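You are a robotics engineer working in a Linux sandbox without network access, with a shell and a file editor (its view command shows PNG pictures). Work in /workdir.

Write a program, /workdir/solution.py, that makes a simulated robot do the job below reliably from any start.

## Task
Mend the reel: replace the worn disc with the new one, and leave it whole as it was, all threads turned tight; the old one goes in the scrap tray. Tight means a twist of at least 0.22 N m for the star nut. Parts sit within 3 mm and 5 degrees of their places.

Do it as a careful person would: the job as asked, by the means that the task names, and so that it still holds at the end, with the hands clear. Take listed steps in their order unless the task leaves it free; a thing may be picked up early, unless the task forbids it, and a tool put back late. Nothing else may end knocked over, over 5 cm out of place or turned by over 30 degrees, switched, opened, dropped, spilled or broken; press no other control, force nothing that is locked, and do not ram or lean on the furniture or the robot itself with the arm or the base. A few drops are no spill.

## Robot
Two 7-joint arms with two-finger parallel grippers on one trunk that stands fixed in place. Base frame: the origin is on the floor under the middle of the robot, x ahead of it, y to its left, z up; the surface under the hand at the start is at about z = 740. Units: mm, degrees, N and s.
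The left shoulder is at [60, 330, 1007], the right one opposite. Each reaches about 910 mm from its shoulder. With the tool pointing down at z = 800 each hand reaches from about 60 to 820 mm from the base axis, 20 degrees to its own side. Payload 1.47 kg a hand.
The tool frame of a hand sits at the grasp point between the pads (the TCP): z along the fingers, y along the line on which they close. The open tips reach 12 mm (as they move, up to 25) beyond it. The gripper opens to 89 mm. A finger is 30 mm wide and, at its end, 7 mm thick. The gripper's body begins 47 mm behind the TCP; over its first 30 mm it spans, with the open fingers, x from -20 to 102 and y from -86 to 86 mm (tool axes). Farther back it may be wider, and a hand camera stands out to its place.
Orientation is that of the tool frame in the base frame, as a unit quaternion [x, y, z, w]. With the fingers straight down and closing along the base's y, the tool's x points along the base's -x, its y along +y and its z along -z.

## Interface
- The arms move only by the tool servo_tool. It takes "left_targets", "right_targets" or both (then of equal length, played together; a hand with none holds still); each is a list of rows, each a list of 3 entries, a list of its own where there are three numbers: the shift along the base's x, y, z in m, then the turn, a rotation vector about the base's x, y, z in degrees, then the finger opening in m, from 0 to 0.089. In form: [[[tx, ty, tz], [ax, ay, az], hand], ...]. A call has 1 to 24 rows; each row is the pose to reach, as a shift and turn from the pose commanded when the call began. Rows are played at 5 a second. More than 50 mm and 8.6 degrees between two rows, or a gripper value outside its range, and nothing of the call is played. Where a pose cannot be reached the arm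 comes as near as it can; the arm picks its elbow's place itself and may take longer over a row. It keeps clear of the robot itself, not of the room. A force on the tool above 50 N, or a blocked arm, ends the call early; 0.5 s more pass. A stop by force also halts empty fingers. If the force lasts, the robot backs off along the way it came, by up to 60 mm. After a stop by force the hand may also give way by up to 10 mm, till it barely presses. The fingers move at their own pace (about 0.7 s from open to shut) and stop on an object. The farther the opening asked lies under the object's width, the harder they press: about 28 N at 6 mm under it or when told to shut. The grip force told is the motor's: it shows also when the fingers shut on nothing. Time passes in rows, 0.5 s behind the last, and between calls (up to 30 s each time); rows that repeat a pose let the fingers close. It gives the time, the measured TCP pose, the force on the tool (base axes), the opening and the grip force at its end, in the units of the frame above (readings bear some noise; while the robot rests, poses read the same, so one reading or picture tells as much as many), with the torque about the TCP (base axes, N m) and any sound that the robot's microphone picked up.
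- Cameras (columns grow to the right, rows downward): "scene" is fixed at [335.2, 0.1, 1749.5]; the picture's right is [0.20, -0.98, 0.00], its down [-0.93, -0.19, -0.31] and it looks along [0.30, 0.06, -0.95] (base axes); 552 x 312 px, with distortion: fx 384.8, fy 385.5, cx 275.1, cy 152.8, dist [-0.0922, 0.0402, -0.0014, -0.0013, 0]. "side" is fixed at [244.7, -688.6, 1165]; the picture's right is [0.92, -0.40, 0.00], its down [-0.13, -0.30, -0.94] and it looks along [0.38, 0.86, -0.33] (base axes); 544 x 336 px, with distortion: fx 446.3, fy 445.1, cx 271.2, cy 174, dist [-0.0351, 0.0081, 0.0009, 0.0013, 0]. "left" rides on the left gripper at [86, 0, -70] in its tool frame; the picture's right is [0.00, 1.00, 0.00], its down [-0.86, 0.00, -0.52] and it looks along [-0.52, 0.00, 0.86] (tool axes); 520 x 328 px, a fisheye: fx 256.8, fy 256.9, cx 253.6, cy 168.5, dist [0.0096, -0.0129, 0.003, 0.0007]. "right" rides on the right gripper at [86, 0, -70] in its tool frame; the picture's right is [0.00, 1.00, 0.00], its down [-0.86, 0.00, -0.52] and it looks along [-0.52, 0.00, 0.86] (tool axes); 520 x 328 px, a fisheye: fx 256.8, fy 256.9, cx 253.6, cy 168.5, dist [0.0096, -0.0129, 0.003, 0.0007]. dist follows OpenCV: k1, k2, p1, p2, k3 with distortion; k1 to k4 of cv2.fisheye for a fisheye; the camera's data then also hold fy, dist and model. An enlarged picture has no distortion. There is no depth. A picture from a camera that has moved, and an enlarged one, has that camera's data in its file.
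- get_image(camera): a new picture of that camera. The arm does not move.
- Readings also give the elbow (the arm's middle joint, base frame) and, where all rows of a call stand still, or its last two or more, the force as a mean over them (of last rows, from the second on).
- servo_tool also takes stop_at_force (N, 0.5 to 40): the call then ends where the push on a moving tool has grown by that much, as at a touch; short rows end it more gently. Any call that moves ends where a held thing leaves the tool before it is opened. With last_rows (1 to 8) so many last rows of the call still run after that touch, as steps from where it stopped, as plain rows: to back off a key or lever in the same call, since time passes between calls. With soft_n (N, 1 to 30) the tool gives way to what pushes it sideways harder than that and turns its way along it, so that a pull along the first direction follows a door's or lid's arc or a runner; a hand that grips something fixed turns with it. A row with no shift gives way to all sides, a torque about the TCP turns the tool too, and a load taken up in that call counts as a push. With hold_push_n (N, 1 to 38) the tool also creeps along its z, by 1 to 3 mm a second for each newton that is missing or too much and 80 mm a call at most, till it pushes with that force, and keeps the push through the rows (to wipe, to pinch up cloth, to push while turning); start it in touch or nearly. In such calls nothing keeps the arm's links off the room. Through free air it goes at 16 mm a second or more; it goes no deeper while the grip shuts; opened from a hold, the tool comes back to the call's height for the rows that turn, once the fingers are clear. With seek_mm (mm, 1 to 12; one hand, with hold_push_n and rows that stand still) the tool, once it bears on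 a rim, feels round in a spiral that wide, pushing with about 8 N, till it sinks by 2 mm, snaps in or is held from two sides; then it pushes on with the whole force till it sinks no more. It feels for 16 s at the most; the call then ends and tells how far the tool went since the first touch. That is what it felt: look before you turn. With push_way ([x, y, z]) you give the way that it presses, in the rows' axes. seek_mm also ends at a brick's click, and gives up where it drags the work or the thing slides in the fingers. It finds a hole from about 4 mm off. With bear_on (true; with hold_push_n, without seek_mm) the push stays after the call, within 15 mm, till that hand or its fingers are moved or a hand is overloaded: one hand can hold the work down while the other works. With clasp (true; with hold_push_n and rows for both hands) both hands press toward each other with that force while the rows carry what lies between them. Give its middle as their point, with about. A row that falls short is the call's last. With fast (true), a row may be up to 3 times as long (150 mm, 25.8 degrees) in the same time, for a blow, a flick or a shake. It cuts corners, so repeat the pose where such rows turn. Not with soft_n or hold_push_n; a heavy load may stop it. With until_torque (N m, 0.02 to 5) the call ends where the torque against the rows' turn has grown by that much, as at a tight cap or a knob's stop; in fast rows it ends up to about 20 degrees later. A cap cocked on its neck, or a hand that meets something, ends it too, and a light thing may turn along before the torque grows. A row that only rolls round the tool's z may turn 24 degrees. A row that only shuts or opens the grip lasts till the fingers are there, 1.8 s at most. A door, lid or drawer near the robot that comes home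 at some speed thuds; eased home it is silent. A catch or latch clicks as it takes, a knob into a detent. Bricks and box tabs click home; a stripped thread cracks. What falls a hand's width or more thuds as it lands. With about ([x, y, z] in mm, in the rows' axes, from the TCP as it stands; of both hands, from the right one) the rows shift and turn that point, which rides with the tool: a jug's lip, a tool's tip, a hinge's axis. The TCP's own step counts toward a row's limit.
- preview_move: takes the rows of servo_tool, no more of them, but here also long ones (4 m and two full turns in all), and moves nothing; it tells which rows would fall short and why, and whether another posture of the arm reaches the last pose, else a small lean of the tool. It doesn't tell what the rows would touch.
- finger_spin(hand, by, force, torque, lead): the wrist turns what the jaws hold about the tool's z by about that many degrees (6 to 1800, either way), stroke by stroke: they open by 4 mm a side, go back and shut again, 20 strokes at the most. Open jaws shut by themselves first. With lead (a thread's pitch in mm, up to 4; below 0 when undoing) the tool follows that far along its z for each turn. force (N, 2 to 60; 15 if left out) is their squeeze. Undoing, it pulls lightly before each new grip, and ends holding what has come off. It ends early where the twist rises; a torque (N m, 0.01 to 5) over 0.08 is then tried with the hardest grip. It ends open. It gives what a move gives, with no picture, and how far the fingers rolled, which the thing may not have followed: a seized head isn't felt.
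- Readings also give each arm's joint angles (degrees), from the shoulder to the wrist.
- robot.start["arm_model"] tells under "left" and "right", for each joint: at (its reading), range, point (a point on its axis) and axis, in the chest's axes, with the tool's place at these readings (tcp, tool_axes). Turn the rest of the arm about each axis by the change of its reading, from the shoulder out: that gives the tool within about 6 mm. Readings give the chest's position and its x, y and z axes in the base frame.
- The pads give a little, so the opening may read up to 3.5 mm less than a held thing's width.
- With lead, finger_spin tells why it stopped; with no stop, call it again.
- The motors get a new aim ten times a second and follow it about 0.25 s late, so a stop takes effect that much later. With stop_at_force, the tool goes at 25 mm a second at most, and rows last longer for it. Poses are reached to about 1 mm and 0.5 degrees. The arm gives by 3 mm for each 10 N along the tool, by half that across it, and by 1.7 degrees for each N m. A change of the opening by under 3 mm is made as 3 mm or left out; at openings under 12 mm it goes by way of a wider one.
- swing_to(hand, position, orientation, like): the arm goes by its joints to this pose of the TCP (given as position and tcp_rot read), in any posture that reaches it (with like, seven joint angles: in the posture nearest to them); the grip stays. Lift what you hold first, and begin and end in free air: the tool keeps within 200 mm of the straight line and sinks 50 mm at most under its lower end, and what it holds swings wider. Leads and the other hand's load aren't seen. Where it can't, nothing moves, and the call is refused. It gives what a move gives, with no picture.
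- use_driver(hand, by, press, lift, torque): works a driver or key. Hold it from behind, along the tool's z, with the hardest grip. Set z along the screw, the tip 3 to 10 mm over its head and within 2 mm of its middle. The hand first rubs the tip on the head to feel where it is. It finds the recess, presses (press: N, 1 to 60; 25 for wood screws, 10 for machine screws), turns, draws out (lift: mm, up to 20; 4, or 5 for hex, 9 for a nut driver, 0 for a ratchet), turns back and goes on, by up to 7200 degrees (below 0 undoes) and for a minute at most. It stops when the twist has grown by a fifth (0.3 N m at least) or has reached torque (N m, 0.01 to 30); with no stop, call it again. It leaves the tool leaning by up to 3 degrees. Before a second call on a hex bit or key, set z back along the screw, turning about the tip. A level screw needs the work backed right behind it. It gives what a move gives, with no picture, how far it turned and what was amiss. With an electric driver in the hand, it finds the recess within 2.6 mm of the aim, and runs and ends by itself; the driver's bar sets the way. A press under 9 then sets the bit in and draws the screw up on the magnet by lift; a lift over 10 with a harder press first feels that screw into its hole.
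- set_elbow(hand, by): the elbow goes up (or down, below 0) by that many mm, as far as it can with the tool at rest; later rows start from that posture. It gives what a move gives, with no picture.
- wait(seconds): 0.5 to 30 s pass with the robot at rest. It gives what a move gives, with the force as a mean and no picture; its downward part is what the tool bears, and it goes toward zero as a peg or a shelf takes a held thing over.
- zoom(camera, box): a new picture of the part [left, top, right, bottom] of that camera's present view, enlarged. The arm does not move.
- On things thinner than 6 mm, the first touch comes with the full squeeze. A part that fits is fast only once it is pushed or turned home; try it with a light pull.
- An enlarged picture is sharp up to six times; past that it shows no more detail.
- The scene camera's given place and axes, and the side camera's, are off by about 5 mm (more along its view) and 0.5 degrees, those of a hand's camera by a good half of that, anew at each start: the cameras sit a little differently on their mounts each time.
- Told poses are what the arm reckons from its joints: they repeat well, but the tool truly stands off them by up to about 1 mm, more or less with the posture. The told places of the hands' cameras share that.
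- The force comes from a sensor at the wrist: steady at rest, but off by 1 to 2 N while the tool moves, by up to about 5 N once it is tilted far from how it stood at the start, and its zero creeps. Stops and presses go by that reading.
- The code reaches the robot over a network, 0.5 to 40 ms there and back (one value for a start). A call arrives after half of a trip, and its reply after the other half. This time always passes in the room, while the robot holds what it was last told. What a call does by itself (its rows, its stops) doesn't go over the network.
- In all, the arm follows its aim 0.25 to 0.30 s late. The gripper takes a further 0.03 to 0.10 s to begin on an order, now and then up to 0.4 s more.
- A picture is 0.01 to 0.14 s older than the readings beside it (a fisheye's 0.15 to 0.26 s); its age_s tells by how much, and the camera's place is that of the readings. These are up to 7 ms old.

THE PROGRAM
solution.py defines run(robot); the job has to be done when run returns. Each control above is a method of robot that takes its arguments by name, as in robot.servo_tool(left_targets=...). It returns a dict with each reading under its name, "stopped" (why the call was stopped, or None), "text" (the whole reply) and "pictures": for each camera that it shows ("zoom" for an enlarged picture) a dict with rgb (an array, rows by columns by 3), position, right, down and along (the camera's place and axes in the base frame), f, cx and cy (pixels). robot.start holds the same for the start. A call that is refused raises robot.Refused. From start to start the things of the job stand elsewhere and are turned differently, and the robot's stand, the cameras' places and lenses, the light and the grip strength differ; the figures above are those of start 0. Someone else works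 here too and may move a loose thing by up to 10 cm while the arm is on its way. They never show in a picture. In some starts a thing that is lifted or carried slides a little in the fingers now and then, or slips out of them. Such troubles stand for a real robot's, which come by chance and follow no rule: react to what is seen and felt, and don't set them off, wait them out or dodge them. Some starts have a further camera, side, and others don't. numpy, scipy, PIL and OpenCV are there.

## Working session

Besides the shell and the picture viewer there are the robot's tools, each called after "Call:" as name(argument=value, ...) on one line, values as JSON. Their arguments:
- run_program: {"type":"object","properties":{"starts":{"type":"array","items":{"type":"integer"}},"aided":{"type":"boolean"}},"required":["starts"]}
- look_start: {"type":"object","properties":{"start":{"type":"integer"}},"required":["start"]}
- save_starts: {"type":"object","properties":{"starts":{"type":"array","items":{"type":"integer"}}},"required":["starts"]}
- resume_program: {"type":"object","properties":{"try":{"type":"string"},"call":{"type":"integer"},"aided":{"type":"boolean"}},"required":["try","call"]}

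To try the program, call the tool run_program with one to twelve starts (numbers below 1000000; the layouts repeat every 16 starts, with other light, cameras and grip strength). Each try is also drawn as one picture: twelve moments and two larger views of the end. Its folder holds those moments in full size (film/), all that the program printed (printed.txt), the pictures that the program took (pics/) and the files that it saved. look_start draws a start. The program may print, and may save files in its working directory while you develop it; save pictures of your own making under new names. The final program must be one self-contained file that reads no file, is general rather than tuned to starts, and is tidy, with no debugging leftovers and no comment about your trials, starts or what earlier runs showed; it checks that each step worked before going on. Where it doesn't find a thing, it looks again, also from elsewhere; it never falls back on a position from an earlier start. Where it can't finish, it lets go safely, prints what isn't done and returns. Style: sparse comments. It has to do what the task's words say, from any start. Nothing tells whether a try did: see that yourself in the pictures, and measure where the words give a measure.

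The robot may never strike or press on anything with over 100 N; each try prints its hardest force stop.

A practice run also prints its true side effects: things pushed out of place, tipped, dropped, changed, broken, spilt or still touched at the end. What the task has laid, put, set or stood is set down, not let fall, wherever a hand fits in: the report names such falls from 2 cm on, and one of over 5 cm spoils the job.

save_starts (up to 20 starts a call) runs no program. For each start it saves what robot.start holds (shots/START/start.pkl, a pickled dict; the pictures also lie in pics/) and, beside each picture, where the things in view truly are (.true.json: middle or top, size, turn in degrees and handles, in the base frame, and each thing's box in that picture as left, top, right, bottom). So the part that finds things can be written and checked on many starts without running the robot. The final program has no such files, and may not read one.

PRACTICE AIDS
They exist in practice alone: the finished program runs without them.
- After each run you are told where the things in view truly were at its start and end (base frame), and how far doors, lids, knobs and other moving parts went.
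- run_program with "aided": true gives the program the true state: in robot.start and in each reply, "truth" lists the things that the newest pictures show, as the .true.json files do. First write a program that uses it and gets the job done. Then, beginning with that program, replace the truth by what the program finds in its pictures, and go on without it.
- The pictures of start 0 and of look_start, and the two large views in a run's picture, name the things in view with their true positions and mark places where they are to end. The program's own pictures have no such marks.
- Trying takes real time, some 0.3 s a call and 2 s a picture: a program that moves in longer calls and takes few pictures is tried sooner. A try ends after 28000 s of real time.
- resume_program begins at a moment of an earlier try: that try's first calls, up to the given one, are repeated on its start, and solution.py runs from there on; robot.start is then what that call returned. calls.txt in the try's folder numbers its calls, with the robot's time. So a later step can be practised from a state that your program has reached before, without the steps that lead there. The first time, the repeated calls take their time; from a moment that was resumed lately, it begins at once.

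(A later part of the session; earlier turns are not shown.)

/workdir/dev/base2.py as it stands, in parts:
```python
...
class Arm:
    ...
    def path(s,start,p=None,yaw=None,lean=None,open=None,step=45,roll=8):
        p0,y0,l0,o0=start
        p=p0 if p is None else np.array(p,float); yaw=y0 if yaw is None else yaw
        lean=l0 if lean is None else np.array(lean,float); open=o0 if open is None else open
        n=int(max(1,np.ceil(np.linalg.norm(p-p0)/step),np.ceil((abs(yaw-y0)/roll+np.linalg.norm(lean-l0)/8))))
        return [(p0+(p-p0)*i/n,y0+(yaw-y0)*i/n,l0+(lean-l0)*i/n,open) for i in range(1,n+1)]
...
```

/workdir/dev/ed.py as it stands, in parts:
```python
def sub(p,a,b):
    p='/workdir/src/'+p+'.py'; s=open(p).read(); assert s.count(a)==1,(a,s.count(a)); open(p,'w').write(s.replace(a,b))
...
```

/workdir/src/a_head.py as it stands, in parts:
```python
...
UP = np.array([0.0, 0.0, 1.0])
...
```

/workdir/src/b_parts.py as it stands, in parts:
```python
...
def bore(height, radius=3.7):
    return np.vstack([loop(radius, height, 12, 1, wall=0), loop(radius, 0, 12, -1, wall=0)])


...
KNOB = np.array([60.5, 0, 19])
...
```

```bash
cd /workdir && sed -n 1,370p src/e_job.py
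```

```text
# ---------------------------------------------------------------- the job

@dataclass
class Sighting:
    place: np.ndarray
    turn: np.ndarray
    mounted: bool = False

    @property
    def yaw(self):
        return heading(self.turn[:, 0])

    @property
    def upright(self):
        return self.turn[2, 2] > 0.999


@dataclass
class Grasp:
    cost: float
    arm: Arm
    yaw: float
    tilt: float
    tcp: np.ndarray
    span: float

    @property
    def way(self):
        return attitude(self.yaw, self.tilt).apply(UP)


class Job:
    def __init__(self, robot):
        self.robot = robot
        self.arms = [Arm(robot, "left"), Arm(robot, "right")]
        self.main = self.arms[0]
        self.bench = BENCH
        self.axis = self.tray = self.tray_yaw = self.crank_yaw = self.card_gap = None
        self.last = {}          # where each part was last seen or left
        self.fallen = set()     # parts that have not been set down since they slipped
        self.tried = []         # places and yaws of moves to the bench that came to nothing
        self.bare = self.paper = np.zeros(Chart.XY.shape[:2], bool)

    def steps(self):
        yield "find the reel", self.survey
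        for part in (NUT, COLLAR, CRANK, SPOOL):
            yield f"take off the {part.name}", partial(self.strip, part)
        yield "put the worn disc in the scrap tray", self.scrap
        for part in (NEW_DISC, SPOOL, CRANK, COLLAR):
            yield f"put on the {part.name}", partial(self.mount, part)
        yield "screw on the star nut and tighten it", self.fasten

    def persist(self, step):
        """Repeat a step until it finds itself done."""
        for _ in range(TRIES):
            try:
                self.free_hands()
                if step():
                    return True
            except (Missed, self.robot.Refused) as trouble:
                print(f"Trying again: {trouble}")
                if isinstance(trouble, Slipped):
                    self.fallen.add(trouble.part)
                    self.last[trouble.part] = Sighting(trouble.place, UNKNOWN)
        return False

    def free_hands(self):
        for arm in self.arms:
            if arm.part:
                self.park(arm)
            elif arm.pose[2] < self.bench + TRAVEL - 1:
                arm.move(opening=min(89, max(arm.opening, arm.width + SPREAD * (arm.opening < arm.width - 3))))
                self.rise(arm)

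    # ------------------------------------------------------------ getting about

    def nearest(self, spot):
        return min(self.arms, key=lambda arm: apart(arm.shoulder, spot))

    def looker(self, spot):
        return self.main if self.main.reaches([*spot[:2], self.bench + TRAVEL]) else self.nearest(spot)

    def seat(self, part):
        return np.array([*self.axis, self.bench + part.seat])

    def clear_height(self, arm, tilt):
        """The TCP's height over the bench at which hand and load pass over the reel."""
        return SPINDLE_TOP + 6 - arm.hang(0, tilt)[2] if arm.part else TRAVEL

    def rise(self, arm):
        z = self.bench + self.clear_height(arm, arm.pose[4])
        if arm.pose[2] < z - 1:
            if abs(arm.pose[4]) > 2 and arm.pose[2] < self.bench + RUN_IN and apart(arm.pose, self.axis) > 25:
                arm.move(arm.pose[:3] - RUN_IN * arm.rotation.apply(UP), step=15)
            arm.move(arm.within_reach([*arm.pose[:2], z], *arm.pose[3:]), step=15 if arm.part else 25)

    def withdraw(self, arm):
        rest = np.array([440, 480 * arm.sign, self.bench + 260])
        if np.linalg.norm(arm.pose[:3] - rest) > 1:
            self.rise(arm)
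            arm.move(rest, yaw=90 * arm.sign, tilt=0)

    def hover(self, arm, spot, yaw=None, tilt=0.0, height=None, opening=None):
        """Bring one hand over a spot, as near as it reaches, with the other out of the way."""
        for other in self.arms:
            if other is not arm:
                self.withdraw(other)
        self.rise(arm)
        yaw = 90 * arm.sign if yaw is None else yaw
        height = height or max(self.clear_height(arm, step) for step in np.linspace(arm.pose[4], tilt, 5))
        place = arm.within_reach([*spot[:2], self.bench + height], yaw, tilt)
        if not arm.part and arm.joints[1] < 0 and apart(place, arm.shoulder) > 470:
            arm.move(z=max(arm.pose[2], self.bench + 230))
            arm.swing(arm.within_reach([*place[:2], self.bench + 230], yaw, 0), yaw)
        if abs(arm.pose - [*place, yaw, tilt]).max() > 0.3 or opening not in (None, arm.opening):
            arm.move(place, yaw=yaw, tilt=tilt, opening=opening, rest=1)
            log(f"      hover {arm.side} {arm.pose} j {arm.joints}")  #DBG

    def approach(self, grasp, opening=None):
        start = grasp.tcp - RUN_IN * grasp.way
        self.hover(grasp.arm, start, grasp.yaw, grasp.tilt, opening=opening)
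        grasp.arm.move(start, step=25)

    def yaws(self, arm, yaw, period):
        """Hand yaws that are `yaw` and some periods, the handiest first."""
        first = 55 + (arm.sign * yaw - 55) % period
        return sorted(arm.sign * np.arange(first, 305, period), key=lambda option: abs(abs(option) - 90))

    def grip_yaws(self, arm, part, yaw):
        return self.yaws(arm, yaw, min(part.period, 180)) if part.period else self.yaws(arm, 0, 10)

    def reel_yaw(self):
        return self.yaws(self.main, self.crank_yaw, 180)[0]

    # ------------------------------------------------------------ room

    def blocks(self):
        """Middle of the underside, turn and size of the reel's fixed pieces and of the tray."""
        turn = turned(self.crank_yaw + 90)
        blocks = {name: ([*self.axis, self.bench] + turn @ middle, turn, size) for name, (middle, size) in REEL_BOXES.items()}
        if self.tray is not None:
            blocks["tray"] = np.array([*self.tray, self.bench]), turned(self.tray_yaw), TRAY_SIZE
        return blocks

    def solids(self, points):
        """For each thing of known shape: how far these points lie outside its outline, and its height."""
        for name, (middle, turn, size) in self.blocks().items():
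            x, y, _ = ((points - middle) @ turn).T
            outside = outside_box(x, y, size[0] / 2, size[1] / 2)
            if name == "tray":
                yield outside, TRAY_FLOOR
                outside = abs(outside + 2.5) - 2.5
            yield outside, middle[2] + size[2] - self.bench
        radius = np.linalg.norm(points[..., :2] - self.axis, axis=-1)
        yield from ((radius - 40, 24), (radius - 12, 36))
        for part, found in self.last.items():
            if found.mounted:
                yield radius - part.width / 2, part.seat + part.height

    def support(self, place):
        return self.bench + max([0] + [top for outside, top in self.solids(place) if outside < 0])

    def room(self, view, wanted):
        """A function giving how far points appear from all else than the solids and the wanted part."""
        chart = Chart(view, self.bench)
        known = np.any([chart.cover_box(*block) for block in self.blocks().values()], axis=0)
        for part, found in self.last.items():
            if part is wanted or found.mounted:
                points = found.place + part.edges[:, :3] @ found.turn.T
                known |= chart.cover(np.vstack([points, points * [1, 1, 0] + self.bench * UP]))
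        room = Chart.signed_distance(Chart.grown(~chart.bare & ~known, -3, 5))
        return lambda points: Chart.at(room, chart.behind(points))

    def risk(self, points, room):
        """What it costs to put the hand's points here: inf at tall things, by degrees at low ones."""
        height = points[:, 2] - self.bench
        if (Chart.at(self.card_gap, points) + 0.25 * height).min() < 2 or height.min() < 0.5:
            return np.inf
        risk = 0.0
        for outside, top in self.solids(points):
            depth = np.minimum(3 - outside, top + 1 - height).max()
            if depth > 0:
                risk += 10 + 12 * depth if depth < 4 else np.inf
        gaps, height = room(points[height < 44]), height[height < 44]
        return risk + 2.5 * np.clip(8 - gaps[height < 27].min(initial=8), 0, 20) + np.clip(6 - gaps.min(initial=6), 0, 12)

    def plan(self, options, room):
        """The safest and plainest of these grasps, if there is any."""
        for grasp in options:
            grasp.cost += abs(grasp.tilt) + abs(abs(grasp.yaw) - 90) / 30
            grasp.cost += sum(max(0, 40 - 2 * abs(wrap(grasp.yaw - yaw, 180)))
                              for spot, yaw in self.tried if apart(spot, grasp.tcp) < 20)
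        best, least = None, np.inf
        for grasp in sorted(options, key=lambda grasp: grasp.cost):
            if grasp.cost < least and all(grasp.arm.reaches(grasp.tcp - back * grasp.way, grasp.yaw, grasp.tilt)
                                          for back in (0, RUN_IN)):
                outline = np.vstack([hand_outline(grasp.span), hand_outline(grasp.span + SPREAD)])
                cost = grasp.cost + self.risk(grasp.tcp + attitude(grasp.yaw, grasp.tilt).apply(outline), room)
                if cost < least:
                    best, least = grasp, cost
        if best and least > 1: log(f"  plan cost {least:.1f} ({best.cost:.1f}) {best.arm.side} yaw {best.yaw:.0f} tilt {best.tilt:.0f} span {best.span} tcp {best.tcp}")  #DBG
        return best

    def upright_grasps(self, part, found, favourite):
        for arm, tilt in itertools.product(self.arms, TILTS):
            for yaw in self.grip_yaws(arm, part, found.yaw):
                tcp = found.place - attitude(yaw, tilt).apply(grasp_of(part, tilt))
                yield Grasp(15 * (arm is not favourite or tilt != 0), arm, yaw, tilt, tcp, part.width)

    def any_grasps(self, part, found, favourite):
        """Grasps of a part that lies anyhow; best are those from which tilting the hand rights it."""
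        along, across, bore = found.turn.T
        if part is CRANK:
            handles = [(part.middle, across, part.width)] + [(KNOB + 6 * UP, along, 18)] * (bore[2] > -0.8)
        elif part is NUT:
            handles = [(part.middle, found.turn @ turned(yaw)[0], 33 if yaw % 60 else 37)
                       for yaw in range(0, 180, 30 if bore[2] > -0.5 else 60)]
        else:
            handles = [(part.middle, unit(np.cross(UP, bore)), part.width)]
        for point, closing, span in [*handles, (part.middle, bore, part.height)]:
            slope = np.degrees(np.arcsin(min(abs(closing[2]), 1)))
            for arm in self.arms if slope < 35 else []:
                for yaw, tilt in itertools.product(self.yaws(arm, heading(closing) - 90, 180), TILTS):
                    rotation = attitude(yaw, tilt)
                    level = part.level(rotation.inv().apply(bore))
                    left = 90 if closing is bore else abs(level - np.clip(level, *TILT_RANGE))
                    cost = slope + 2 * np.clip(left - 25, 0, 35) + 4 * max(left - 98, 0) + 15 * (arm is not favourite)
                    for shift, depth in itertools.product((0,) if span == 18 else (0, -10, 10), (5, 2.5)):
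                        tcp = found.place + found.turn @ point - rotation.apply([shift, 0, tip_reach(span) - depth])
                        yield Grasp(cost + abs(shift) / 2 + 10 - 2 * depth, arm, yaw, tilt, tcp, span)

    def free_spot(self, part, arms):
        """An open place on the bench that these arms reach, with nothing on the way to it from the reel."""
        room = Chart.signed_distance(~self.bare)
        reach, in_way = Chart.distance(self.axis), 0
        for other, found in self.last.items():
            if other is not part and not found.mounted:
                room = np.minimum(room, Chart.distance(found.place) - other.extent)
                way = Chart.distance(found.place) + apart(found.place, self.axis) - reach
                in_way += np.clip(other.extent + part.extent - way, 0, 60)
        if self.tray is not None:
            room = np.minimum(room, Chart.distance(self.tray) - 80)
        room = np.minimum(np.minimum(room - part.extent, self.card_gap - 80), reach - 105)
        for arm in arms:
            room = np.where(abs(Chart.distance(arm.shoulder) - 500) < 160, room, -1)
        cost = (reach + 0.3 * np.max([Chart.distance(arm.shoulder) for arm in arms], axis=0)
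                + 30 * np.maximum(40 - room, 0) + 2 * in_way)
        cell = np.unravel_index(np.argmin(np.where(room > 15, cost, np.inf)), cost.shape)
        if room[cell] <= 15:
            raise Missed(f"no room on the bench for the {part.name}")
        return np.array([*Chart.XY[cell], self.bench])

    # ------------------------------------------------------------ looking

    def outlooks(self):
        """Wide views from one place after another."""
        for spot in OUTLOOKS:
            arm = self.nearest(spot)
            self.hover(arm, spot, 60 * arm.sign, height=270)
            yield arm, arm.view()

    def survey(self):
        first = [arm.view(arm.lens) for arm in self.arms]
        for views in itertools.chain([first], ([view] for _, view in self.outlooks())):
            reels = []
            for view in views:
                chart = Chart(view, self.bench + 5)
                self.bare, self.paper = self.bare | chart.bare, self.paper | chart.masks["paper"]
                reels += Chart(view, self.bench + 68).reels()
                self.see_tray(view)
            card = Chart.grown(Chart.share(self.paper & ~self.bare, 10) > 0.6, 30, -30) & ~self.bare
            self.card_gap = Chart.signed_distance(Chart.grown(card, -25, 25))
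            for spot, _ in sorted(reels, key=lambda reel: -reel[1])[:2]:
                if Chart.at(self.card_gap, spot) > 20 and self.measure_reel(spot):
                    discs = [disc for view in views for disc in self.candidates(NEW_DISC, view)]
                    if discs:
                        self.last[NEW_DISC] = Sighting(max(discs, key=lambda disc: disc[1])[0] - NEW_DISC.middle, np.eye(3))
                        log(f"  new disc {self.last[NEW_DISC].place}")  #DBG
                    return True
        raise Missed("the reel is not in sight")

    def see_tray(self, view):
        trays = Chart(view, self.bench + 16).trays()
        if trays:
            self.tray, self.tray_yaw = trays[0]
        return bool(trays)

    def calibrate(self, arm, part, place, height):
        """Look at a part from two opposite sides: the mean is its place, the rest the camera's error."""
        seen = []
        arm.lens_error = np.zeros(3)
        for yaw in (270, 90):
            self.hover(arm, place, yaw * arm.sign, height=height)
            view = arm.close_up(place + part.height * UP, part.extent + 18)
            found, part_yaw, score = fit_level(view, part, place, 9, depth=10)
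            log(f"  calibrate {found} yaw {part_yaw:.1f} score {score:.2f}")  #DBG
            if score < SURE:
                raise Missed(f"lost sight of the {part.name}")
            seen.append((found + part.height * UP, view.origin))
        top = (seen[0][0][2] + seen[1][0][2]) / 2
        faces = [origin + (face - origin) * (top - origin[2]) / (face - origin)[2] for face, origin in seen]
        if apart(*faces) > 16:
            raise Missed(f"the {part.name} has moved")
        place = np.array([*np.mean(faces, axis=0)[:2], place[2]])
        arm.lens_error = arm.rotation.inv().apply(place + part.height * UP - faces[1])
        arm.calibrated = True
        log(f"  lens error {arm.side} {arm.lens_error} place {place}")  #DBG
        return place

    def measure_reel(self, spot):
        arm = self.main = self.nearest(spot)
        place = np.array([*spot, self.bench + NUT.seat])
        self.hover(arm, spot, height=230, opening=60)
        found, _, score = fit_level(arm.close_up(place, 65), NUT, place, 33, depth=10)
        log(f"  reel {spot} -> {found} score {score:.2f}")  #DBG
        if score < SURE:
            return False
        self.axis = self.calibrate(arm, NUT, np.append(found[:2], place[2]), 190)[:2]
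        error = self.nut_top() - (self.bench + NUT.seat + NUT.height)
        if abs(error) > 12:
            raise Missed("the top of the reel is not where it was seen")
        self.bench += error
        arm.lens_error += arm.rotation.inv().apply(error * UP)
        self.hover(arm, self.axis, height=190, opening=60)
        _, self.crank_yaw, score = fit_on_axis(arm.close_up(self.seat(CRANK), 85), CRANK, self.seat(CRANK), 0)
        log(f"  bench {self.bench:.2f} crank {self.crank_yaw:.1f} score {score:.2f} tray {self.tray}")  #DBG
        for part in (NUT, COLLAR, CRANK, SPOOL, WORN_DISC):
            self.last[part] = Sighting(self.seat(part), np.eye(3), mounted=True)
        return True

    def nut_top(self):
        """Height of the nut's top, by touch."""
        arm, tips = self.main, tip_reach(0)
        top = self.bench + NUT.seat + NUT.height
        self.hover(arm, self.axis, opening=0)
        if arm.lower(top + tips + 4) > 2:
            arm.move(z=arm.pose[2] + 3)
        arm.lower(top + tips - 14, step=1, force=3)
        top = arm.position[2] - tips - 0.5
        self.rise(arm)
        return top

    def see_mounted(self, part, yaw):
        self.hover(self.main, self.axis, yaw, opening=part.width + SPREAD)
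        seat = self.seat(part)
        rise = SPINDLE_TOP - part.seat
        view = self.main.close_up(seat + (rise / 2 + part.height) * UP, part.extent + 12 + rise / 4)
        height, yaw, score = fit_on_axis(view, part, seat, rise)
        log(f"  mounted? {part.name} +{height:.1f} yaw {yaw:.1f} score {score:.2f} {truth(part)}")  #DBG
        return Sighting(seat + height * UP, turned(yaw), True) if score > SURE - 0.09 else None

    def see_level(self, arm, part, near, span=15):
        """The part, if it stands upright about where it is expected."""
        view = arm.close_up(near.place, part.extent + span + 12)
        place, yaw, score = fit_level(view, part, near.place, span, near.yaw, min(30, part.period))
        log(f"  level? {part.name} {near.place} -> {place} yaw {yaw:.1f} score {score:.2f} {truth(part)}")  #DBG
        return Sighting(place, turned(yaw)) if score > SURE else None

    def candidates(self, part, view):
        """Where a wide view may show a part's mark, with a score: its colour, on the bench, near where it last was."""
        chart = Chart(view, self.bench + min(part.mark[2], 12))
        bonus = 0.3 * Chart.share(self.bare, 10) - Chart.distance(view.origin) / (view.origin[2] - chart.z) / 6
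        if part in self.last:
            bonus -= Chart.distance(self.last[part].place) / 1000
        for other, found in self.last.items():
            if other is not part:
                bonus -= 0.4 * (Chart.distance(chart.behind(found.place + found.turn @ other.mark)) < other.width / 2)
        bonus -= (chart.cover_box(*self.blocks()["rod"]) | ~Chart.grown(chart.seen, -6)
                  | ~Chart.grown(self.bare, 100, -110) | (self.card_gap < 0))
        return [(np.append(spot, chart.z), score) for spot, score in chart.spots(part, bonus)]
```

```bash
cd /workdir && sed -n 371,730p src/e_job.py
```

```text
    def see_all_round(self, part, place, turn):
        """Look at a part from three sides, to tell how it lies."""
        arm, views = self.looker(place), []
        middle = place + turn @ part.edges[:, :3].mean(0)
        for yaw in sorted((60, 180, 300), reverse=abs(arm.pose[3]) > 180):
            self.hover(arm, middle, arm.sign * yaw)
            views.append(arm.close_up(middle, part.extent + 25))
        _, score, place, turn = fit_all_round(views, part, place + turn @ part.mark, self.bench)
        log(f"  all round {part.name} {place} bore {100 * turn[:, 2]} yaw {heading(turn[:, 0]):.0f} score {score:.2f} {truth(part)}")  #DBG
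        if score < SURE - 0.05:
            return None
        if turn[2, 2] < 0 and not part.period:
            place, turn = part.flipped(place, turn)
        mounted = apart(place + turn @ part.middle, self.axis) < 7 and turn[2, 2] > 0.9
        if mounted or turn[2, 2] > 0.99:
            place, turn = place + turn @ part.middle - part.middle, turned(heading(turn[:, 0]))
            if abs(place[2] - self.support(place)) < 3.5:
                place[2] = self.support(place)
        return Sighting(place, turn, mounted)

    def see_anyhow(self, arm, part, marks, span=11):
        """The part, however it lies, if its mark appears near one of these points."""
        outlook = arm.pose.copy()
        for mark in marks:
            self.hover(arm, outlook, outlook[3], height=outlook[2] - self.bench)
            view = arm.close_up(mark, 1.4 * part.extent + span + 10)
            _, score, place, turn = view.search(part, mark, span, self.bench)[0]
            log(f"  anyhow? {part.name} {mark} -> {place} bore {100 * turn[:, 2]} score {score:.2f} {truth(part)}")  #DBG
            if score < (SURE - 0.12 if part is CRANK else SURE):
                continue
            found = None
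            if not part.period and abs(turn[2, 2]) > 0.99 and apart(place, self.axis) > 100:
                place = view.at_height(place + turn @ part.middle, self.support(place) + part.middle[2]) - part.middle
                self.hover(self.looker(place), place)
                found = self.see_level(self.looker(place), part, Sighting(place, np.eye(3)))
            found = found or self.see_all_round(part, place, turn)
            if found:
                return found
        return None

    def see_around(self, arm, part, view=None):
        return self.see_anyhow(arm, part, [mark for mark, _ in self.candidates(part, view or arm.view())])

    def sightings(self, part):
        near = self.last.get(part)
        if near and apart(near.place, self.axis) > 25:
            arm = self.looker(near.place)
            self.hover(arm, near.place, opening=part.width + SPREAD)
            if near.upright:
                yield self.see_level(arm, part, near)
            yield self.see_around(arm, part)
        for yaw in self.yaws(self.main, self.crank_yaw, 180):
            yield self.see_mounted(part, yaw)
            yield self.see_around(self.main, part)
        if near and part in self.fallen:
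            for yaw in (180, 60, 300):
                arm = self.looker(near.place)
                self.hover(arm, near.place, arm.sign * yaw, height=260)
                yield self.see_around(arm, part)
                if not part.period:     # on the reel's base, colour may not give it away
                    self.hover(self.main, self.axis, self.main.sign * yaw)
                    yield self.see_anyhow(self.main, part, [np.append(self.axis, self.bench + 28)], 50)
        for arm, view in self.outlooks():
            yield self.see_around(arm, part, view)

    def locate(self, part):
        found = next(filter(None, self.sightings(part)), None)
        if found is None:
            self.robot.get_image(camera="scene"); log(f"GIVE UP {part.name} {truth(part)}"); raise RuntimeError("lost")  #DBG
            raise Missed(f"the {part.name} is not in sight")
        self.last[part] = found
        return found

    # ------------------------------------------------------------ handling

    def pick(self, part, found, favourite):
        """Lift a loose part, upright in the favoured hand if that can be."""
        looker = self.looker(found.place)
        if apart(looker.pose, found.place) > 80:
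            self.hover(looker, found.place)
        room = self.room(looker.view(), part)
        grasp = self.plan(list((self.upright_grasps if found.upright else self.any_grasps)(part, found, favourite)), room)
        if grasp is None:
            raise Missed(f"no hand can get at the {part.name}")
        arm = grasp.arm
        self.tried.append((grasp.tcp, grasp.yaw))
        if found.upright and not arm.calibrated:
            self.calibrate(arm, part, found.place, TRAVEL)
        self.approach(grasp, grasp.span + SPREAD)
        if found.upright:
            again = self.see_level(arm, part, found, 9)
            if again is None or apart(again.place, found.place) > 6:
                raise Missed(f"the {part.name} has been moved")
            if grasp.tilt == 0:
                arm.move([*again.place[:2], arm.pose[2] - 10], yaw=grasp.yaw + wrap(again.yaw - found.yaw, 60), rest=1)
                found = again
        if arm.lower(grasp.tcp[2], way=grasp.way) > 2.5:
            raise Missed(f"the fingers met something beside the {part.name}")
        arm.grip(part, grasp.span)
        self.tried.pop()
        arm.hold(part, found.place, found.turn)
        arm.first_sight = arm.sight_held()[0] if found.upright and arm is self.main and grasp.tilt == 0 else None
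        self.rise(arm)
        return arm

    def set_down(self, arm, place, yaw, tilt):
        part, tcp = arm.part, place - arm.hang(yaw, tilt)
        grasp = Grasp(0, arm, yaw, tilt, tcp + 12 * UP, arm.span)
        self.approach(grasp)
        if arm.lower(grasp.tcp[2], step=5, way=grasp.way) > 3:
            self.bare = self.bare & (Chart.distance(place) > 30)
            raise Missed(f"something lies where the {part.name} was to go")
        gap = arm.lower(tcp[2] - 8, step=1.5, force=3) - 8
        log(f"  set down {part.name} at {place} yaw {yaw:.0f} tilt {tilt:.0f} level {arm.level:.0f} gap {gap:.1f}")  #DBG
        self.last[part] = Sighting(place, arm.held_turn(yaw, tilt))
        self.fallen.discard(part)
        arm.release()
        self.rise(arm)

    def park(self, arm):
        """Set down what a hand holds, as nearly level as the hand can tilt; discs where either arm reaches them."""
        arms = self.arms if arm.part in (NEW_DISC, WORN_DISC) or arm is not self.main else [arm]
        tilt = 0 if abs(arm.part_turn[1, 2]) > 0.7 else np.clip(arm.level, *TILT_RANGE)
        yaw = arm.sign * 90 if tilt > 28 or arm.part is NUT else arm.pose[3]
        self.set_down(arm, self.free_spot(arm.part, arms), yaw, tilt)

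    def fetch(self, part, found):
        """Take a part upright in the main hand, or else move it to where that can be done."""
        arm = self.pick(part, found, self.main)
        if arm.first_sight is None:
            self.park(arm)
        return arm.part is not None

    def grip_mounted(self, part, found):
        """Take hold of a part on the spindle; a disc lies so deep that only a tilted hand gets round it."""
        arm = self.main
        rise = found.place[2] - self.seat(part)[2]
        place = self.seat(part) + (rise if rise > 4 else 0) * UP
        yaw = self.grip_yaws(arm, part, found.yaw)[0] if part.period else self.reel_yaw()
        tilt = 26 if part in (NEW_DISC, WORN_DISC) else 0
        tcp = place - attitude(yaw, tilt).apply(grasp_of(part, tilt)) - (1.5 if tilt else 0) * UP
        self.hover(arm, tcp, yaw, tilt, opening=part.width + SPREAD)
        if arm.lower(tcp[2]) > 3:
            raise Missed(f"the fingers met something on the way to the {part.name}")
        arm.grip(part, part.width)
        return place

    def take_off(self, part, found):
        arm, place = self.main, self.grip_mounted(part, found)
        if part is NUT:
            place = self.unscrew(place)
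        arm.hold(part, place, turned(arm.pose[3] if part is NUT else found.yaw))
        self.last[part] = Sighting(place, UNKNOWN)
        self.rise(arm)
        return arm

    def over_spindle(self, yaw):
        """Bring the held part's bore just over the spindle, and see that it still sits in the fingers as it did."""
        arm, part = self.main, self.main.part
        self.hover(arm, self.axis - arm.hang(yaw, 0)[:2], yaw)
        sight, score = arm.sight_held()
        x, z, tilt, _ = sight - arm.first_sight
        if score < SURE - 0.1 or abs(tilt) > 8 or abs(x + z) > 4 or abs(z) > 8:
            raise Missed(f"the {part.name} has shifted in the fingers")

    def push_home(self, underside):
        """Slide the held part down the spindle, feeling for the bore wherever it catches."""
        arm = self.main
        hang = attitude(*arm.pose[3:]).apply(arm.grasp)[2]
        deepest = -np.inf if arm.pose[4] > 10 else self.bench + SPINDLE_TOP - PALM
        goal = max(underside - hang, deepest)
        for _ in range(3):
            arm.lower(goal - 2, force=5)
            if arm.position[2] < goal + 3.2:
                break
            before = arm.position  #DBG
            arm.move(rest=1, hold_push_n=5, seek_mm=4, push_way=[0, 0, -1])
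            log(f"  seek {before} -> {arm.position}")  #DBG
        log(f"  home {arm.part.name} {arm.position} over goal {arm.position[2] - goal:.1f}")  #DBG
        if arm.position[2] + hang > max(self.bench + SPINDLE_TOP - 8, underside + 3.2):
            raise Missed(f"the {arm.part.name} does not go onto the spindle")
        self.last[arm.part] = Sighting(self.seat(arm.part), np.eye(3), mounted=True)
        self.fallen.discard(arm.part)

    # ------------------------------------------------------------ the nut

    def regrip(self, way, underside):
        """Take the nut anew, with as much of the wrist's travel ahead as its lobes allow."""
        arm = self.main
        arm.move(opening=NUT.width + SPREAD)
        if arm.joints[1] > 25 and abs(arm.joints[2]) > 50:
            arm.raise_elbow()
        back = 60 * ((WRIST + way * arm.wrist) // 60)
        arm.move(yaw=arm.pose[3] - way * back, roll=23)
        arm.move([*self.axis, underside + NUT.hold + tip_reach(NUT.width)])
        arm.grip(NUT, NUT.width)

    def unscrew(self, place):
        """Turn the gripped nut until it lifts; where its underside then is."""
        arm, seat = self.main, self.seat(NUT)[2]
        underside = place[2]
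        for _ in range(14):
            by = WRIST - arm.wrist
            arm.move(yaw=arm.pose[3] + by, roll=23)
            underside += PITCH * by / 360
            if underside > seat + NUT_TRAVEL:
                underside = seat + NUT_TRAVEL
                hang, start = arm.pose[2] - underside, arm.pose[2]
                if arm.move(z=start + 9, step=1.5, stop_at_force=6):
                    return np.array([*self.axis, arm.pose[2] - hang])
                arm.move(z=start)
            self.regrip(1, underside)
        raise Missed("the star nut does not come off")

    def screw(self, underside):
        """Turn the gripped nut down until it bears the full twist."""
        arm, seat = self.main, self.seat(NUT)[2]
        for _ in range(16):
            if arm.wrist + WRIST < 70:
                self.regrip(-1, underside)
            rise, yaw = underside - seat, arm.pose[3]
            arm.move(z=arm.pose[2] - (1.5 if rise > NUT_TRAVEL - 1.5 else 0.4))
            free = arm.move(yaw=yaw - (arm.wrist + WRIST), roll=23 if rise > 1.5 else 13, until_torque=0.1)
            underside = max(seat, underside - PITCH * (yaw - arm.pose[3]) / 360)
            if not free: log(f"  screw rise {underside - seat:.1f} F {arm.reading('ft_force')} w {arm.width}")  #DBG
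            if not free and self.tighten(underside):
                return
        raise Missed("the star nut does not draw tight")

    def tighten(self, underside):
        """Turn in small steps, reading the torque that each one takes; False if it does not build up."""
        arm = self.main
        if arm.wrist + WRIST < 70:
            self.regrip(-1, underside)
        twists, width = [0.0, 0.0], arm.width
        for count in range(16):
            arm.move(yaw=arm.pose[3] - 4)
            twists.append(arm.reading("moment")[2])
            twist, yielding = np.mean(twists[-3:]), arm.width > width + 1
            if twist > (TIGHT + 0.05 if yielding else TWIST):
                log(f"  tight {(np.array(twists) * 100).astype(int)} w {width} {arm.width}")  #DBG
                return True
            if yielding or count > 5 and twist < 0.08:
                break
        log(f"  not tight {(np.array(twists) * 100).astype(int)} w {width} {arm.width}")  #DBG
        return False

    # ------------------------------------------------------------ the steps

    def strip(self, part):
        found = self.locate(part)
        if found.upright and found.place[2] < self.bench + 3:
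            return True
        self.park(self.take_off(part, found) if found.mounted else self.pick(part, found, self.main))
        return False

    def scrap(self):
        if self.tray is None and not any(self.see_tray(view) for _, view in self.outlooks()):
            raise Missed("the scrap tray is not in sight")
        found = self.locate(WORN_DISC)
        if found.mounted:
            arm = self.take_off(WORN_DISC, found)
        elif (found.upright and WORN_DISC not in self.fallen
              and Chart(self.looker(found.place).view(), self.bench + TRAY_FLOOR).in_tray(found.place)):
            return True
        else:
            arm = self.pick(WORN_DISC, found, self.nearest(self.tray))
        for _ in range(3):
            place = np.array([*self.tray, self.bench + TRAY_FLOOR + 1])
            options = [Grasp(abs(tilt - arm.level), arm, yaw, tilt, place - arm.hang(yaw, tilt) + UP, arm.span)
                       for yaw in self.yaws(arm, 0, 10) for tilt in arm.level + np.array([0, -6, 6, -12, 12])
                       if TILT_RANGE[0] < tilt < 42]
            grasp = self.plan(options, lambda points: np.full(len(points), np.inf))
            if grasp is None or abs(arm.part_turn[1, 2]) > 0.3:
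                self.park(arm)
                return False
            self.hover(arm, grasp.tcp - RUN_IN * grasp.way, grasp.yaw, grasp.tilt)
            view = arm.view()
            if not (self.see_tray(view) or Chart(view, self.bench + TRAY_FLOOR).in_tray(place)):
                break
            log(f"  tray {self.tray} {truth('scrap tray')}")  #DBG
            if apart(self.tray, place) < 10:
                self.tried.append((grasp.tcp, grasp.yaw))
                self.set_down(arm, place - UP, grasp.yaw, grasp.tilt)
                return False
        self.tray = None
        raise Missed("lost sight of the scrap tray")

    def mount(self, part):
        arm, seat = self.main, self.seat(part)
        found = self.locate(part)
        if found.mounted:
            askew = wrap(self.crank_yaw - found.yaw) if part is CRANK else 0
            if found.place[2] - seat[2] < 4 and abs(askew) < 2.5 and part not in self.fallen:
                return True
            arm.hold(part, self.grip_mounted(part, found), found.turn)
            if part in self.fallen:
                arm.move(z=arm.pose[2] + 8)
            arm.move(yaw=np.clip(arm.sign * (arm.pose[3] + askew), 40, 320) * arm.sign)
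        elif self.fetch(part, found):
            yaw = self.reel_yaw()
            if part is CRANK:
                yaw = self.crank_yaw - heading(arm.held_turn(0, 0)[:, 0])
            self.over_spindle(arm.sign * (arm.sign * yaw % 360))
        else:
            return False
        self.push_home(seat[2])
        arm.release()
        self.rise(arm)
        return False

    def fasten(self):
        arm, seat = self.main, self.seat(NUT)[2]
        found = self.locate(NUT)
        if found.mounted:
            underside = self.grip_mounted(NUT, found)[2]
        elif self.fetch(NUT, found):
            underside = seat + NUT_TRAVEL
            self.over_spindle(self.reel_yaw())
            self.push_home(underside)
            arm.part = None
        else:
            return False
        self.screw(underside)
        arm.release()
        proud = self.nut_top() - seat - NUT.height
        log(f"  proud {proud:.2f}")  #DBG
        if proud > 2:
            self.take_off(NUT, self.locate(NUT))
            raise Missed(f"the star nut jammed {proud:.0f} mm above its seat")
        return True


def grasp_of(part, tilt):
    """Where a part's origin is to lie in the tool frame; tilted fingers take it near their low corner."""
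    slope = abs(np.sin(np.radians(tilt)))
    from_corner = min(15, 3.5 / max(slope, 0.01))
    contact = np.array([(from_corner - 15) * np.sign(tilt), 0, tip_reach(part.width)])
    return contact - attitude(0, tilt).inv().apply(UP) * (part.hold + from_corner * slope - 0.5 * (tilt != 0))


def run(robot):
    robot = Spy(robot)  #DBG
    job = Job(robot)
    steps = list(job.steps())
    while steps and job.persist(steps[0][1]):
        log(f"DONE {steps[0][0]}")  #DBG
        steps.pop(0)

    def stand_clear():
        for arm in job.arms:
            job.withdraw(arm)
        return True
    job.persist(stand_clear)
    print("Not done: " + "; ".join(name for name, _ in steps) if steps else "The reel is mended.")
```

```bash
cd /workdir && cat >> dev/dd.py <<'E'
def log(t): pass
def truth(p): return ''
E
cat dev/u.py; timeout 560 python3 dev/t11.py
```

```text
import sys,pickle,numpy as np,cv2,json,glob
sys.path.insert(0,'/workdir/dev')
from base2 import project
from PIL import Image
def load(f): return pickle.load(open(f,'rb'))
def loadpng(f):
    d=json.load(open(f[:-4]+'.json')); d={k:(np.array(v) if isinstance(v,list) else v) for k,v in d.items()}
    d['rgb']=np.array(Image.open(f).convert('RGB')); return d
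def plane(pic,o,ex,ey,nx,ny,res):
    u,v=np.meshgrid((np.arange(nx)-nx//2)*res,(np.arange(ny)-ny//2)*res)
    P=np.array(o,float)+u[...,None]*np.array(ex)+v[...,None]*np.array(ey)
    uv=project(pic,P.reshape(-1,3)).reshape(ny,nx,2).astype(np.float32)
    return cv2.remap(pic['rgb'],uv[...,0],uv[...,1],cv2.INTER_CUBIC)
def grid(im,res,step):
    im=im.copy(); ny,nx=im.shape[:2]
    for k in range(-40,41):
        x=int(nx//2+k*step/res); y=int(ny//2+k*step/res)
        if 0<=x<nx: im[::3,x]=(255,0,255) if k else (0,255,255)
        if 0<=y<ny: im[y,::3]=(255,0,255) if k else (0,255,255)
    return im
4_start0/d_coll t 90 [-186.9    -6.37    9.64]   l yaw  119 tilt -13 span 22 cost  19 risk   0 lvl   79 | l yaw  119 tilt -13 span 22 cost  19 risk   0 lvl   79 0.1s
4_start0/d_cran t  1 [-165.77    2.35    0.  ]   l yaw   85 tilt   0 span 22 cost   0 risk  62 lvl    0 | l yaw   85 tilt   0 span 22 cost   0 risk  62 lvl    0 0.1s
4_start11/d_col t 90 [-152.9    22.87    9.4 ]   l yaw  156 tilt  -8 span 22 cost  17 risk  25 lvl   82 | l yaw  156 tilt  -8 span 22 cost  17 risk  11 lvl   82 0.2sTraceback (most recent call last):
  File "/workdir/dev/t11.py", line 24, in <module>
    g=j.plan(list((j.upright_grasps if found.upright else j.any_grasps)(p,found,j.main)),room)
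             ~~~~^^^^^^^^^^^^^^^^^^^^^^^^^^^^^^^^^^^^^^^^^^^^^^^^^^^^^^^^^^^^^^^^^^^^^^^
  File "<string>", line 926, in any_grasps
TypeError: can't multiply sequence by non-int of type 'numpy.bool'
```

```bash
cd /workdir && cat dev/drops.py; ls runs | tail -30; ls shots/0 shots/0/pics
```

```text
def run(robot):
    """Practice only: drop each part on purpose and photograph it."""
    import json
    robot = Spy(robot); job = Job(robot); job.persist(job.survey); arm = job.main
    rng = np.random.default_rng(int(abs(robot.start["pictures"]["scene"]["position"][0]) * 1000))
    forced = rng.random() < 0.2
    def name_of(part): return {"spool": "reel spool", "crank": "reel crank", "collar": "spring collar"}.get(part.name, part.name)
    def where(part):
        for cam in ("left", "scene"):
            robot.get_image(camera=cam)
            for t in Spy.seen:
                if t["name"] == name_of(part) and "centre" in t: return t
    for part in (NUT, COLLAR, CRANK, SPOOL, WORN_DISC):
        for attempt in range(3):
            try:
                job.free_hands()
                found = job.see_mounted(part, job.reel_yaw())
                if not found: break
                job.take_off(part, found)
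                if part is NUT: job.hover(arm, job.axis)
                spot = job.free_spot(part, [arm])
                if forced:
                    job.hover(arm, spot, 90, 56); log(f"tilted {arm.joints} {arm.reading('elbow')}")
                    arm.move(z=job.bench + rng.uniform(10, 40) - arm.hang(90, 56)[2] + 0); log(f"low {arm.joints} {arm.reading('ft_force')}")
                    arm.move(z=arm.pose[2] + 40)
                    span = arm.span; arm.part = None; start = arm.pose[:3].copy()
                    arm.opening = span + 20
                    arm.move(start + [rng.uniform(-30, 30), -30, 0], step=30)
                else:
                    way = unit(spot[:2] - job.axis); d = rng.uniform(2, 45); span = arm.span; arm.part = None
                    start = arm.pose[:3].copy(); arm.move(start + [*(way * d), 0]); arm.opening = span + 20
                    arm.move(arm.pose[:3] + [*(way * rng.uniform(3, 40)), 0])
                robot.wait(seconds=2)
            except Missed as e:
                log(f"missed {e}")
            job.free_hands(); job.hover(arm, job.axis)
            t = where(part); log(f"DROP {part.name} forced {forced} axis {job.axis} {t}")
            if t is None or t["centre"][2] < 700: break
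            c = np.array(t["centre"], float)
            if apart(c, job.axis) < 18 and c[2] > 775 and t["tilt"] < 25: continue
            job.last[part] = Sighting(c, np.eye(3))
            if apart(c, job.axis) > 330: break
            for yaw in (60, 180, 300):
                job.hover(arm, c, yaw, opening=89)
                wide = arm.view(); n = Spy.calls
                z = arm.close_up(c + [*rng.uniform(-5, 5, 2), 0], part.extent + 25)
                pickle.dump(dict(part=part.name, truth=t, all=Spy.seen, wide=wide.picture, zoom=z.picture, shift=arm.rotation.apply(arm.lens_error),
                                 axis=job.axis, bench=job.bench, bare=np.packbits(job.bare), tray=job.tray), open(f"d_{part.name[:4]}_{yaw}.pkl", "wb"))
            break
import pickle
011_start0
011_start1
011_start11
012_start11
013_start10
013_start11
013_start12
013_start13
013_start2
013_start3
013_start4
013_start5
013_start6
013_start7
013_start8
013_start9
014_start0
014_start11
015_start1
015_start10
015_start12
015_start13
015_start2
015_start3
015_start4
015_start5
015_start6
015_start7
015_start8
015_start9
shots/0:
pics
start.pkl

shots/0/pics:
000_left.json
000_left.png
000_left.true.json
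000_right.json
000_right.png
000_right.true.json
000_scene.json
000_scene.png
000_scene.true.json
000_side.json
000_side.png
000_side.true.json
```

```bash
cd /workdir && python3 - <<'E'
import sys; sys.path.insert(0,'dev')
from ed import *
sub('src/e_job.py',"[(KNOB + 6 * UP, along, 18)] * (bore[2] > -0.8)","[(KNOB + 6 * UP, along, 18)] * bool(bore[2] > -0.8)")
E
cat dev/ed.py; timeout 560 python3 dev/t11.py
```

```text
def sub(p,a,b):
    p='/workdir/src/'+p+'.py'; s=open(p).read(); assert s.count(a)==1,(a,s.count(a)); open(p,'w').write(s.replace(a,b))
def between(p,a,b,new):
    p='/workdir/src/'+p+'.py'; s=open(p).read(); assert s.count(a)==1,(a,s.count(a)); i=s.index(a); j=s.index(b,i); open(p,'w').write(s[:i]+new+s[j:])
4_start0/d_coll t 90 [-186.9    -6.37    9.64]   l yaw  119 tilt -13 span 22 cost  19 risk   0 lvl   79 | l yaw  119 tilt -13 span 22 cost  19 risk   0 lvl   79 0.1s
4_start0/d_cran t  1 [-165.77    2.35    0.  ]   l yaw   85 tilt   0 span 22 cost   0 risk  62 lvl    0 | l yaw   85 tilt   0 span 22 cost   0 risk  62 lvl    0 0.1s
4_start11/d_col t 90 [-152.9    22.87    9.4 ]   l yaw  156 tilt  -8 span 22 cost  17 risk  25 lvl   82 | l yaw  156 tilt  -8 span 22 cost  17 risk  11 lvl   82 0.1sTraceback (most recent call last):
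  File "<stdin>", line 3, in <module>
  File "/workdir/dev/ed.py", line 2, in sub
    p='/workdir/src/'+p+'.py'; s=open(p).read(); assert s.count(a)==1,(a,s.count(a)); open(p,'w').write(s.replace(a,b))
                                 ~~~~^^^
FileNotFoundError: [Errno 2] No such file or directory: '/workdir/src/src/e_job.py.py'
Traceback (most recent call last):
  File "/workdir/dev/t11.py", line 24, in <module>
    g=j.plan(list((j.upright_grasps if found.upright else j.any_grasps)(p,found,j.main)),room)
             ~~~~^^^^^^^^^^^^^^^^^^^^^^^^^^^^^^^^^^^^^^^^^^^^^^^^^^^^^^^^^^^^^^^^^^^^^^^
  File "<string>", line 926, in any_grasps
TypeError: can't multiply sequence by non-int of type 'numpy.bool'
```

```bash
cd /workdir && python3 - <<'E'
import sys; sys.path.insert(0,'dev')
from ed import *
sub('e_job',"[(KNOB + 6 * UP, along, 18)] * (bore[2] > -0.8)","[(KNOB + 6 * UP, along, 18)] * bool(bore[2] > -0.8)")
E
timeout 570 python3 dev/t11.py
```

```text
4_start0/d_coll t 90 [-186.9    -6.37    9.64]   l yaw  119 tilt -13 span 22 cost  19 risk   0 lvl   79 | l yaw  119 tilt -13 span 22 cost  19 risk   0 lvl   79 0.1s
4_start0/d_cran t  1 [-165.77    2.35    0.  ]   l yaw   85 tilt   0 span 22 cost   0 risk  62 lvl    0 | l yaw   85 tilt   0 span 22 cost   0 risk  62 lvl    0 0.1s
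4_start11/d_col t 90 [-152.9    22.87    9.4 ]   l yaw  156 tilt  -8 span 22 cost  17 risk  25 lvl   82 | l yaw  156 tilt  -8 span 22 cost  17 risk  11 lvl   82 0.1s
4_start11/d_cra t168 [-295.08    2.43   17.48]   l yaw   76 tilt -18 span 22 cost  93 risk   0 lvl  150 | l yaw   76 tilt -18 span 22 cost  93 risk   0 lvl  150 0.1s
5_start1/d_cran t  1 [-85.18  90.67   0.  ]      l yaw  104 tilt   0 span 22 cost   0 risk   0 lvl    0 | l yaw  104 tilt   0 span 22 cost   0 risk   0 lvl    0 0.1s
5_start10/d_col t  0 [-78.65  54.03   0.  ]      l yaw   90 tilt   0 span 22 cost   0 risk   0 lvl    0 | l yaw   90 tilt   0 span 22 cost   0 risk   2 lvl    0 0.1s
5_start10/d_cra t 90 [-113.24  -56.54    8.83]   l yaw  233 tilt  23 span 18 cost  37 risk   0 lvl  -54 | l yaw  233 tilt  23 span 18 cost  37 risk   0 lvl  -54 0.1s
5_start10/d_sta t 90 [-264.77   11.08   15.54]   l yaw  258 tilt  -8 span 37 cost  17 risk   0 lvl   83 | l yaw  258 tilt  -8 span 37 cost  22 risk   2 lvl   83 0.1s
5_start10/d_wor t  0 [-29.17   9.74  27.51]      l yaw  140 tilt   0 span 38 cost   2 risk   0 lvl    0 | l yaw  140 tilt   0 span 38 cost   2 risk   0 lvl    0 0.2s
5_start12/d_col t 90 [-70.82  30.91   9.36]      l yaw  174 tilt  28 span 22 cost  59 risk  52 lvl  -64 | l yaw  174 tilt  28 span 22 cost  59 risk  62 lvl  -64 0.4s
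5_start12/d_cra t 90 [-17.31 -85.5   21.  ]      l yaw  110 tilt   0 span 12 cost  72 risk  47 lvl    0 | l yaw  199 tilt  23 span 18 cost  64 risk  62 lvl  -65 0.3s
5_start12/d_spo t 40 [-9.66 26.13 36.67]         l yaw  107 tilt   0 span 54 cost   1 risk   0 lvl  -39 | l yaw  107 tilt   0 span 54 cost   1 risk   0 lvl  -39 0.1s
5_start13/d_col t180 [-66.    63.34   0.  ]      l yaw  170 tilt   8 span 22 cost  26 risk  40 lvl    8 | l yaw  180 tilt   0 span 22 cost   3 risk  46 lvl    0 0.5s
5_start13/d_sta t180 [-167.51   49.78   12.83]   l yaw  116 tilt -28 span 37 cost 109 risk   0 lvl  152 | l yaw   56 tilt -28 span 37 cost 109 risk   0 lvl  152 0.1s
5_start2/d_cran t 90 [-149.82  103.12    9.1 ]   l yaw  199 tilt  -8 span 18 cost  15 risk   0 lvl   77 | l yaw  199 tilt  -8 span 18 cost  15 risk   4 lvl   77 0.1s
5_start2/d_star t180 [-133.3   -64.7    11.91]   l yaw  128 tilt -28 span 37 cost 109 risk   0 lvl  152 | l yaw   68 tilt -28 span 37 cost 109 risk   0 lvl  152 0.1s
5_start3/d_coll t 90 [-74.87  14.78   9.74]      l yaw  190 tilt  13 span 10 cost  97 risk   5 lvl   13 | l yaw  280 tilt  -8 span 22 cost  20 risk  96 lvl   81 0.3s
5_start3/d_cran t 90 [-32.87 102.27   9.38]      l yaw  138 tilt  18 span 18 cost  51 risk   0 lvl  -67 | l yaw  138 tilt  18 span 18 cost  51 risk   0 lvl  -67 0.1s
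5_start3/d_worn t180 [-77.18 -36.21   0.  ]      l yaw  180 tilt   0 span 38 cost   3 risk  52 lvl    0 | l yaw  180 tilt   0 span 38 cost   3 risk  46 lvl    0 0.5s
5_start4/d_coll t180 [-62.58  28.2    0.  ]      l yaw  170 tilt  28 span 22 cost  46 risk  67 lvl   28 | l yaw  170 tilt  28 span 22 cost  46 risk  63 lvl   28 0.5s
5_start4/d_cran t  1 [   6.55 -103.3     0.  ]   l yaw  103 tilt   0 span 22 cost   0 risk  37 lvl    0 | l yaw  103 tilt   0 span 22 cost   0 risk  18 lvl    0 0.1s
5_start4/d_spoo t 37 [-9.46 31.19 34.85]         l yaw  106 tilt   0 span 54 cost   6 risk   0 lvl  -33 | l yaw  106 tilt   0 span 54 cost   6 risk   0 lvl  -33 0.1s
5_start5/d_coll t  0 [-75.08  53.25   0.  ]      l yaw  180 tilt   0 span 22 cost   3 risk  44 lvl    0 | l yaw  190 tilt   0 span 22 cost   3 risk  47 lvl    0 0.5s
5_start5/d_cran t 90 [-38.76  78.71   9.2 ]      l yaw  147 tilt  18 span 18 cost  51 risk   0 lvl  -66 | l yaw  147 tilt  18 span 18 cost  51 risk   8 lvl  -66 0.1s
5_start5/d_worn t180 [-86.91   6.92   0.  ]      l yaw   90 tilt   0 span 38 cost   0 risk  59 lvl    0 | l yaw   90 tilt   0 span 38 cost   0 risk  57 lvl    0 0.5s
5_start6/d_cran t 13 [ -14.05 -113.32    6.6 ]   l yaw  122 tilt   0 span 22 cost  14 risk   0 lvl   11 | l yaw  213 tilt   0 span 18 cost  14 risk   0 lvl   -8 0.1s
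5_start7/d_cran t 90 [-81.27 -25.68   9.77]      l yaw  102 tilt   0 span 12 cost  78 risk  58 lvl    0 | l yaw  102 tilt  -8 span 12 cost  91 risk  48 lvl   -8 0.3s
5_start7/d_spoo t 90 [-209.54  198.43   28.61]   l yaw   84 tilt  -8 span 54 cost   9 risk   0 lvl   81 | l yaw   84 tilt  -8 span 54 cost  19 risk  23 lvl   81 0.1s
5_start7/d_star t 90 [-153.29   -7.72   15.84]   l yaw  129 tilt -13 span 37 cost  17 risk   0 lvl   80 | l yaw  129 tilt -13 span 37 cost  17 risk   0 lvl   80 0.1s
5_start7/d_worn t 23 [-3.66 38.65 27.02]         l yaw  103 tilt   0 span 38 cost   5 risk   3 lvl  -21 | l yaw  103 tilt   0 span 38 cost   5 risk   0 lvl  -21 0.1s
5_start8/d_cran t 90 [-11.27 -72.69  20.79]      l yaw  221 tilt  23 span 18 cost  61 risk   0 lvl  -63 | l yaw  221 tilt  23 span 18 cost  61 risk   0 lvl  -63 0.1s
5_start8/d_spoo t  0 [-78.41  38.6    0.  ]      l yaw  160 tilt   0 span 54 cost   2 risk  33 lvl    0 | l yaw  190 tilt   0 span 54 cost   3 risk  41 lvl    0 0.4s
5_start8/d_star t180 [-239.2    39.93   13.93]   l yaw  249 tilt -28 span 37 cost 108 risk   0 lvl  153 | l yaw   69 tilt -28 span 37 cost 104 risk   0 lvl  151 0.1s
5_start8/d_worn t180 [ 6.24 82.14  0.  ]         l yaw   90 tilt   0 span 38 cost   0 risk  62 lvl    0 | l yaw   90 tilt   0 span 38 cost   0 risk  62 lvl    0 0.4s
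5_start9/d_cran t113 [-89.81 -31.07  13.56]      l yaw  162 tilt -18 span 18 cost  56 risk  62 lvl   94 | l yaw  162 tilt -18 span 18 cost  56 risk  62 lvl   94 0.2s
5_start9/d_spoo t 39 [-22.5   18.55  35.73]      l yaw  136 tilt   0 span 54 cost   7 risk   0 lvl  -38 | l yaw  136 tilt   0 span 54 cost   7 risk   0 lvl  -38 0.1s
5_start9/d_worn t 17 [27.71 35.5  25.41]         l yaw  233 tilt -13 span 38 cost  28 risk  63 lvl    2 | l yaw  233 tilt -13 span 38 cost  28 risk  46 lvl    2 0.2s
```

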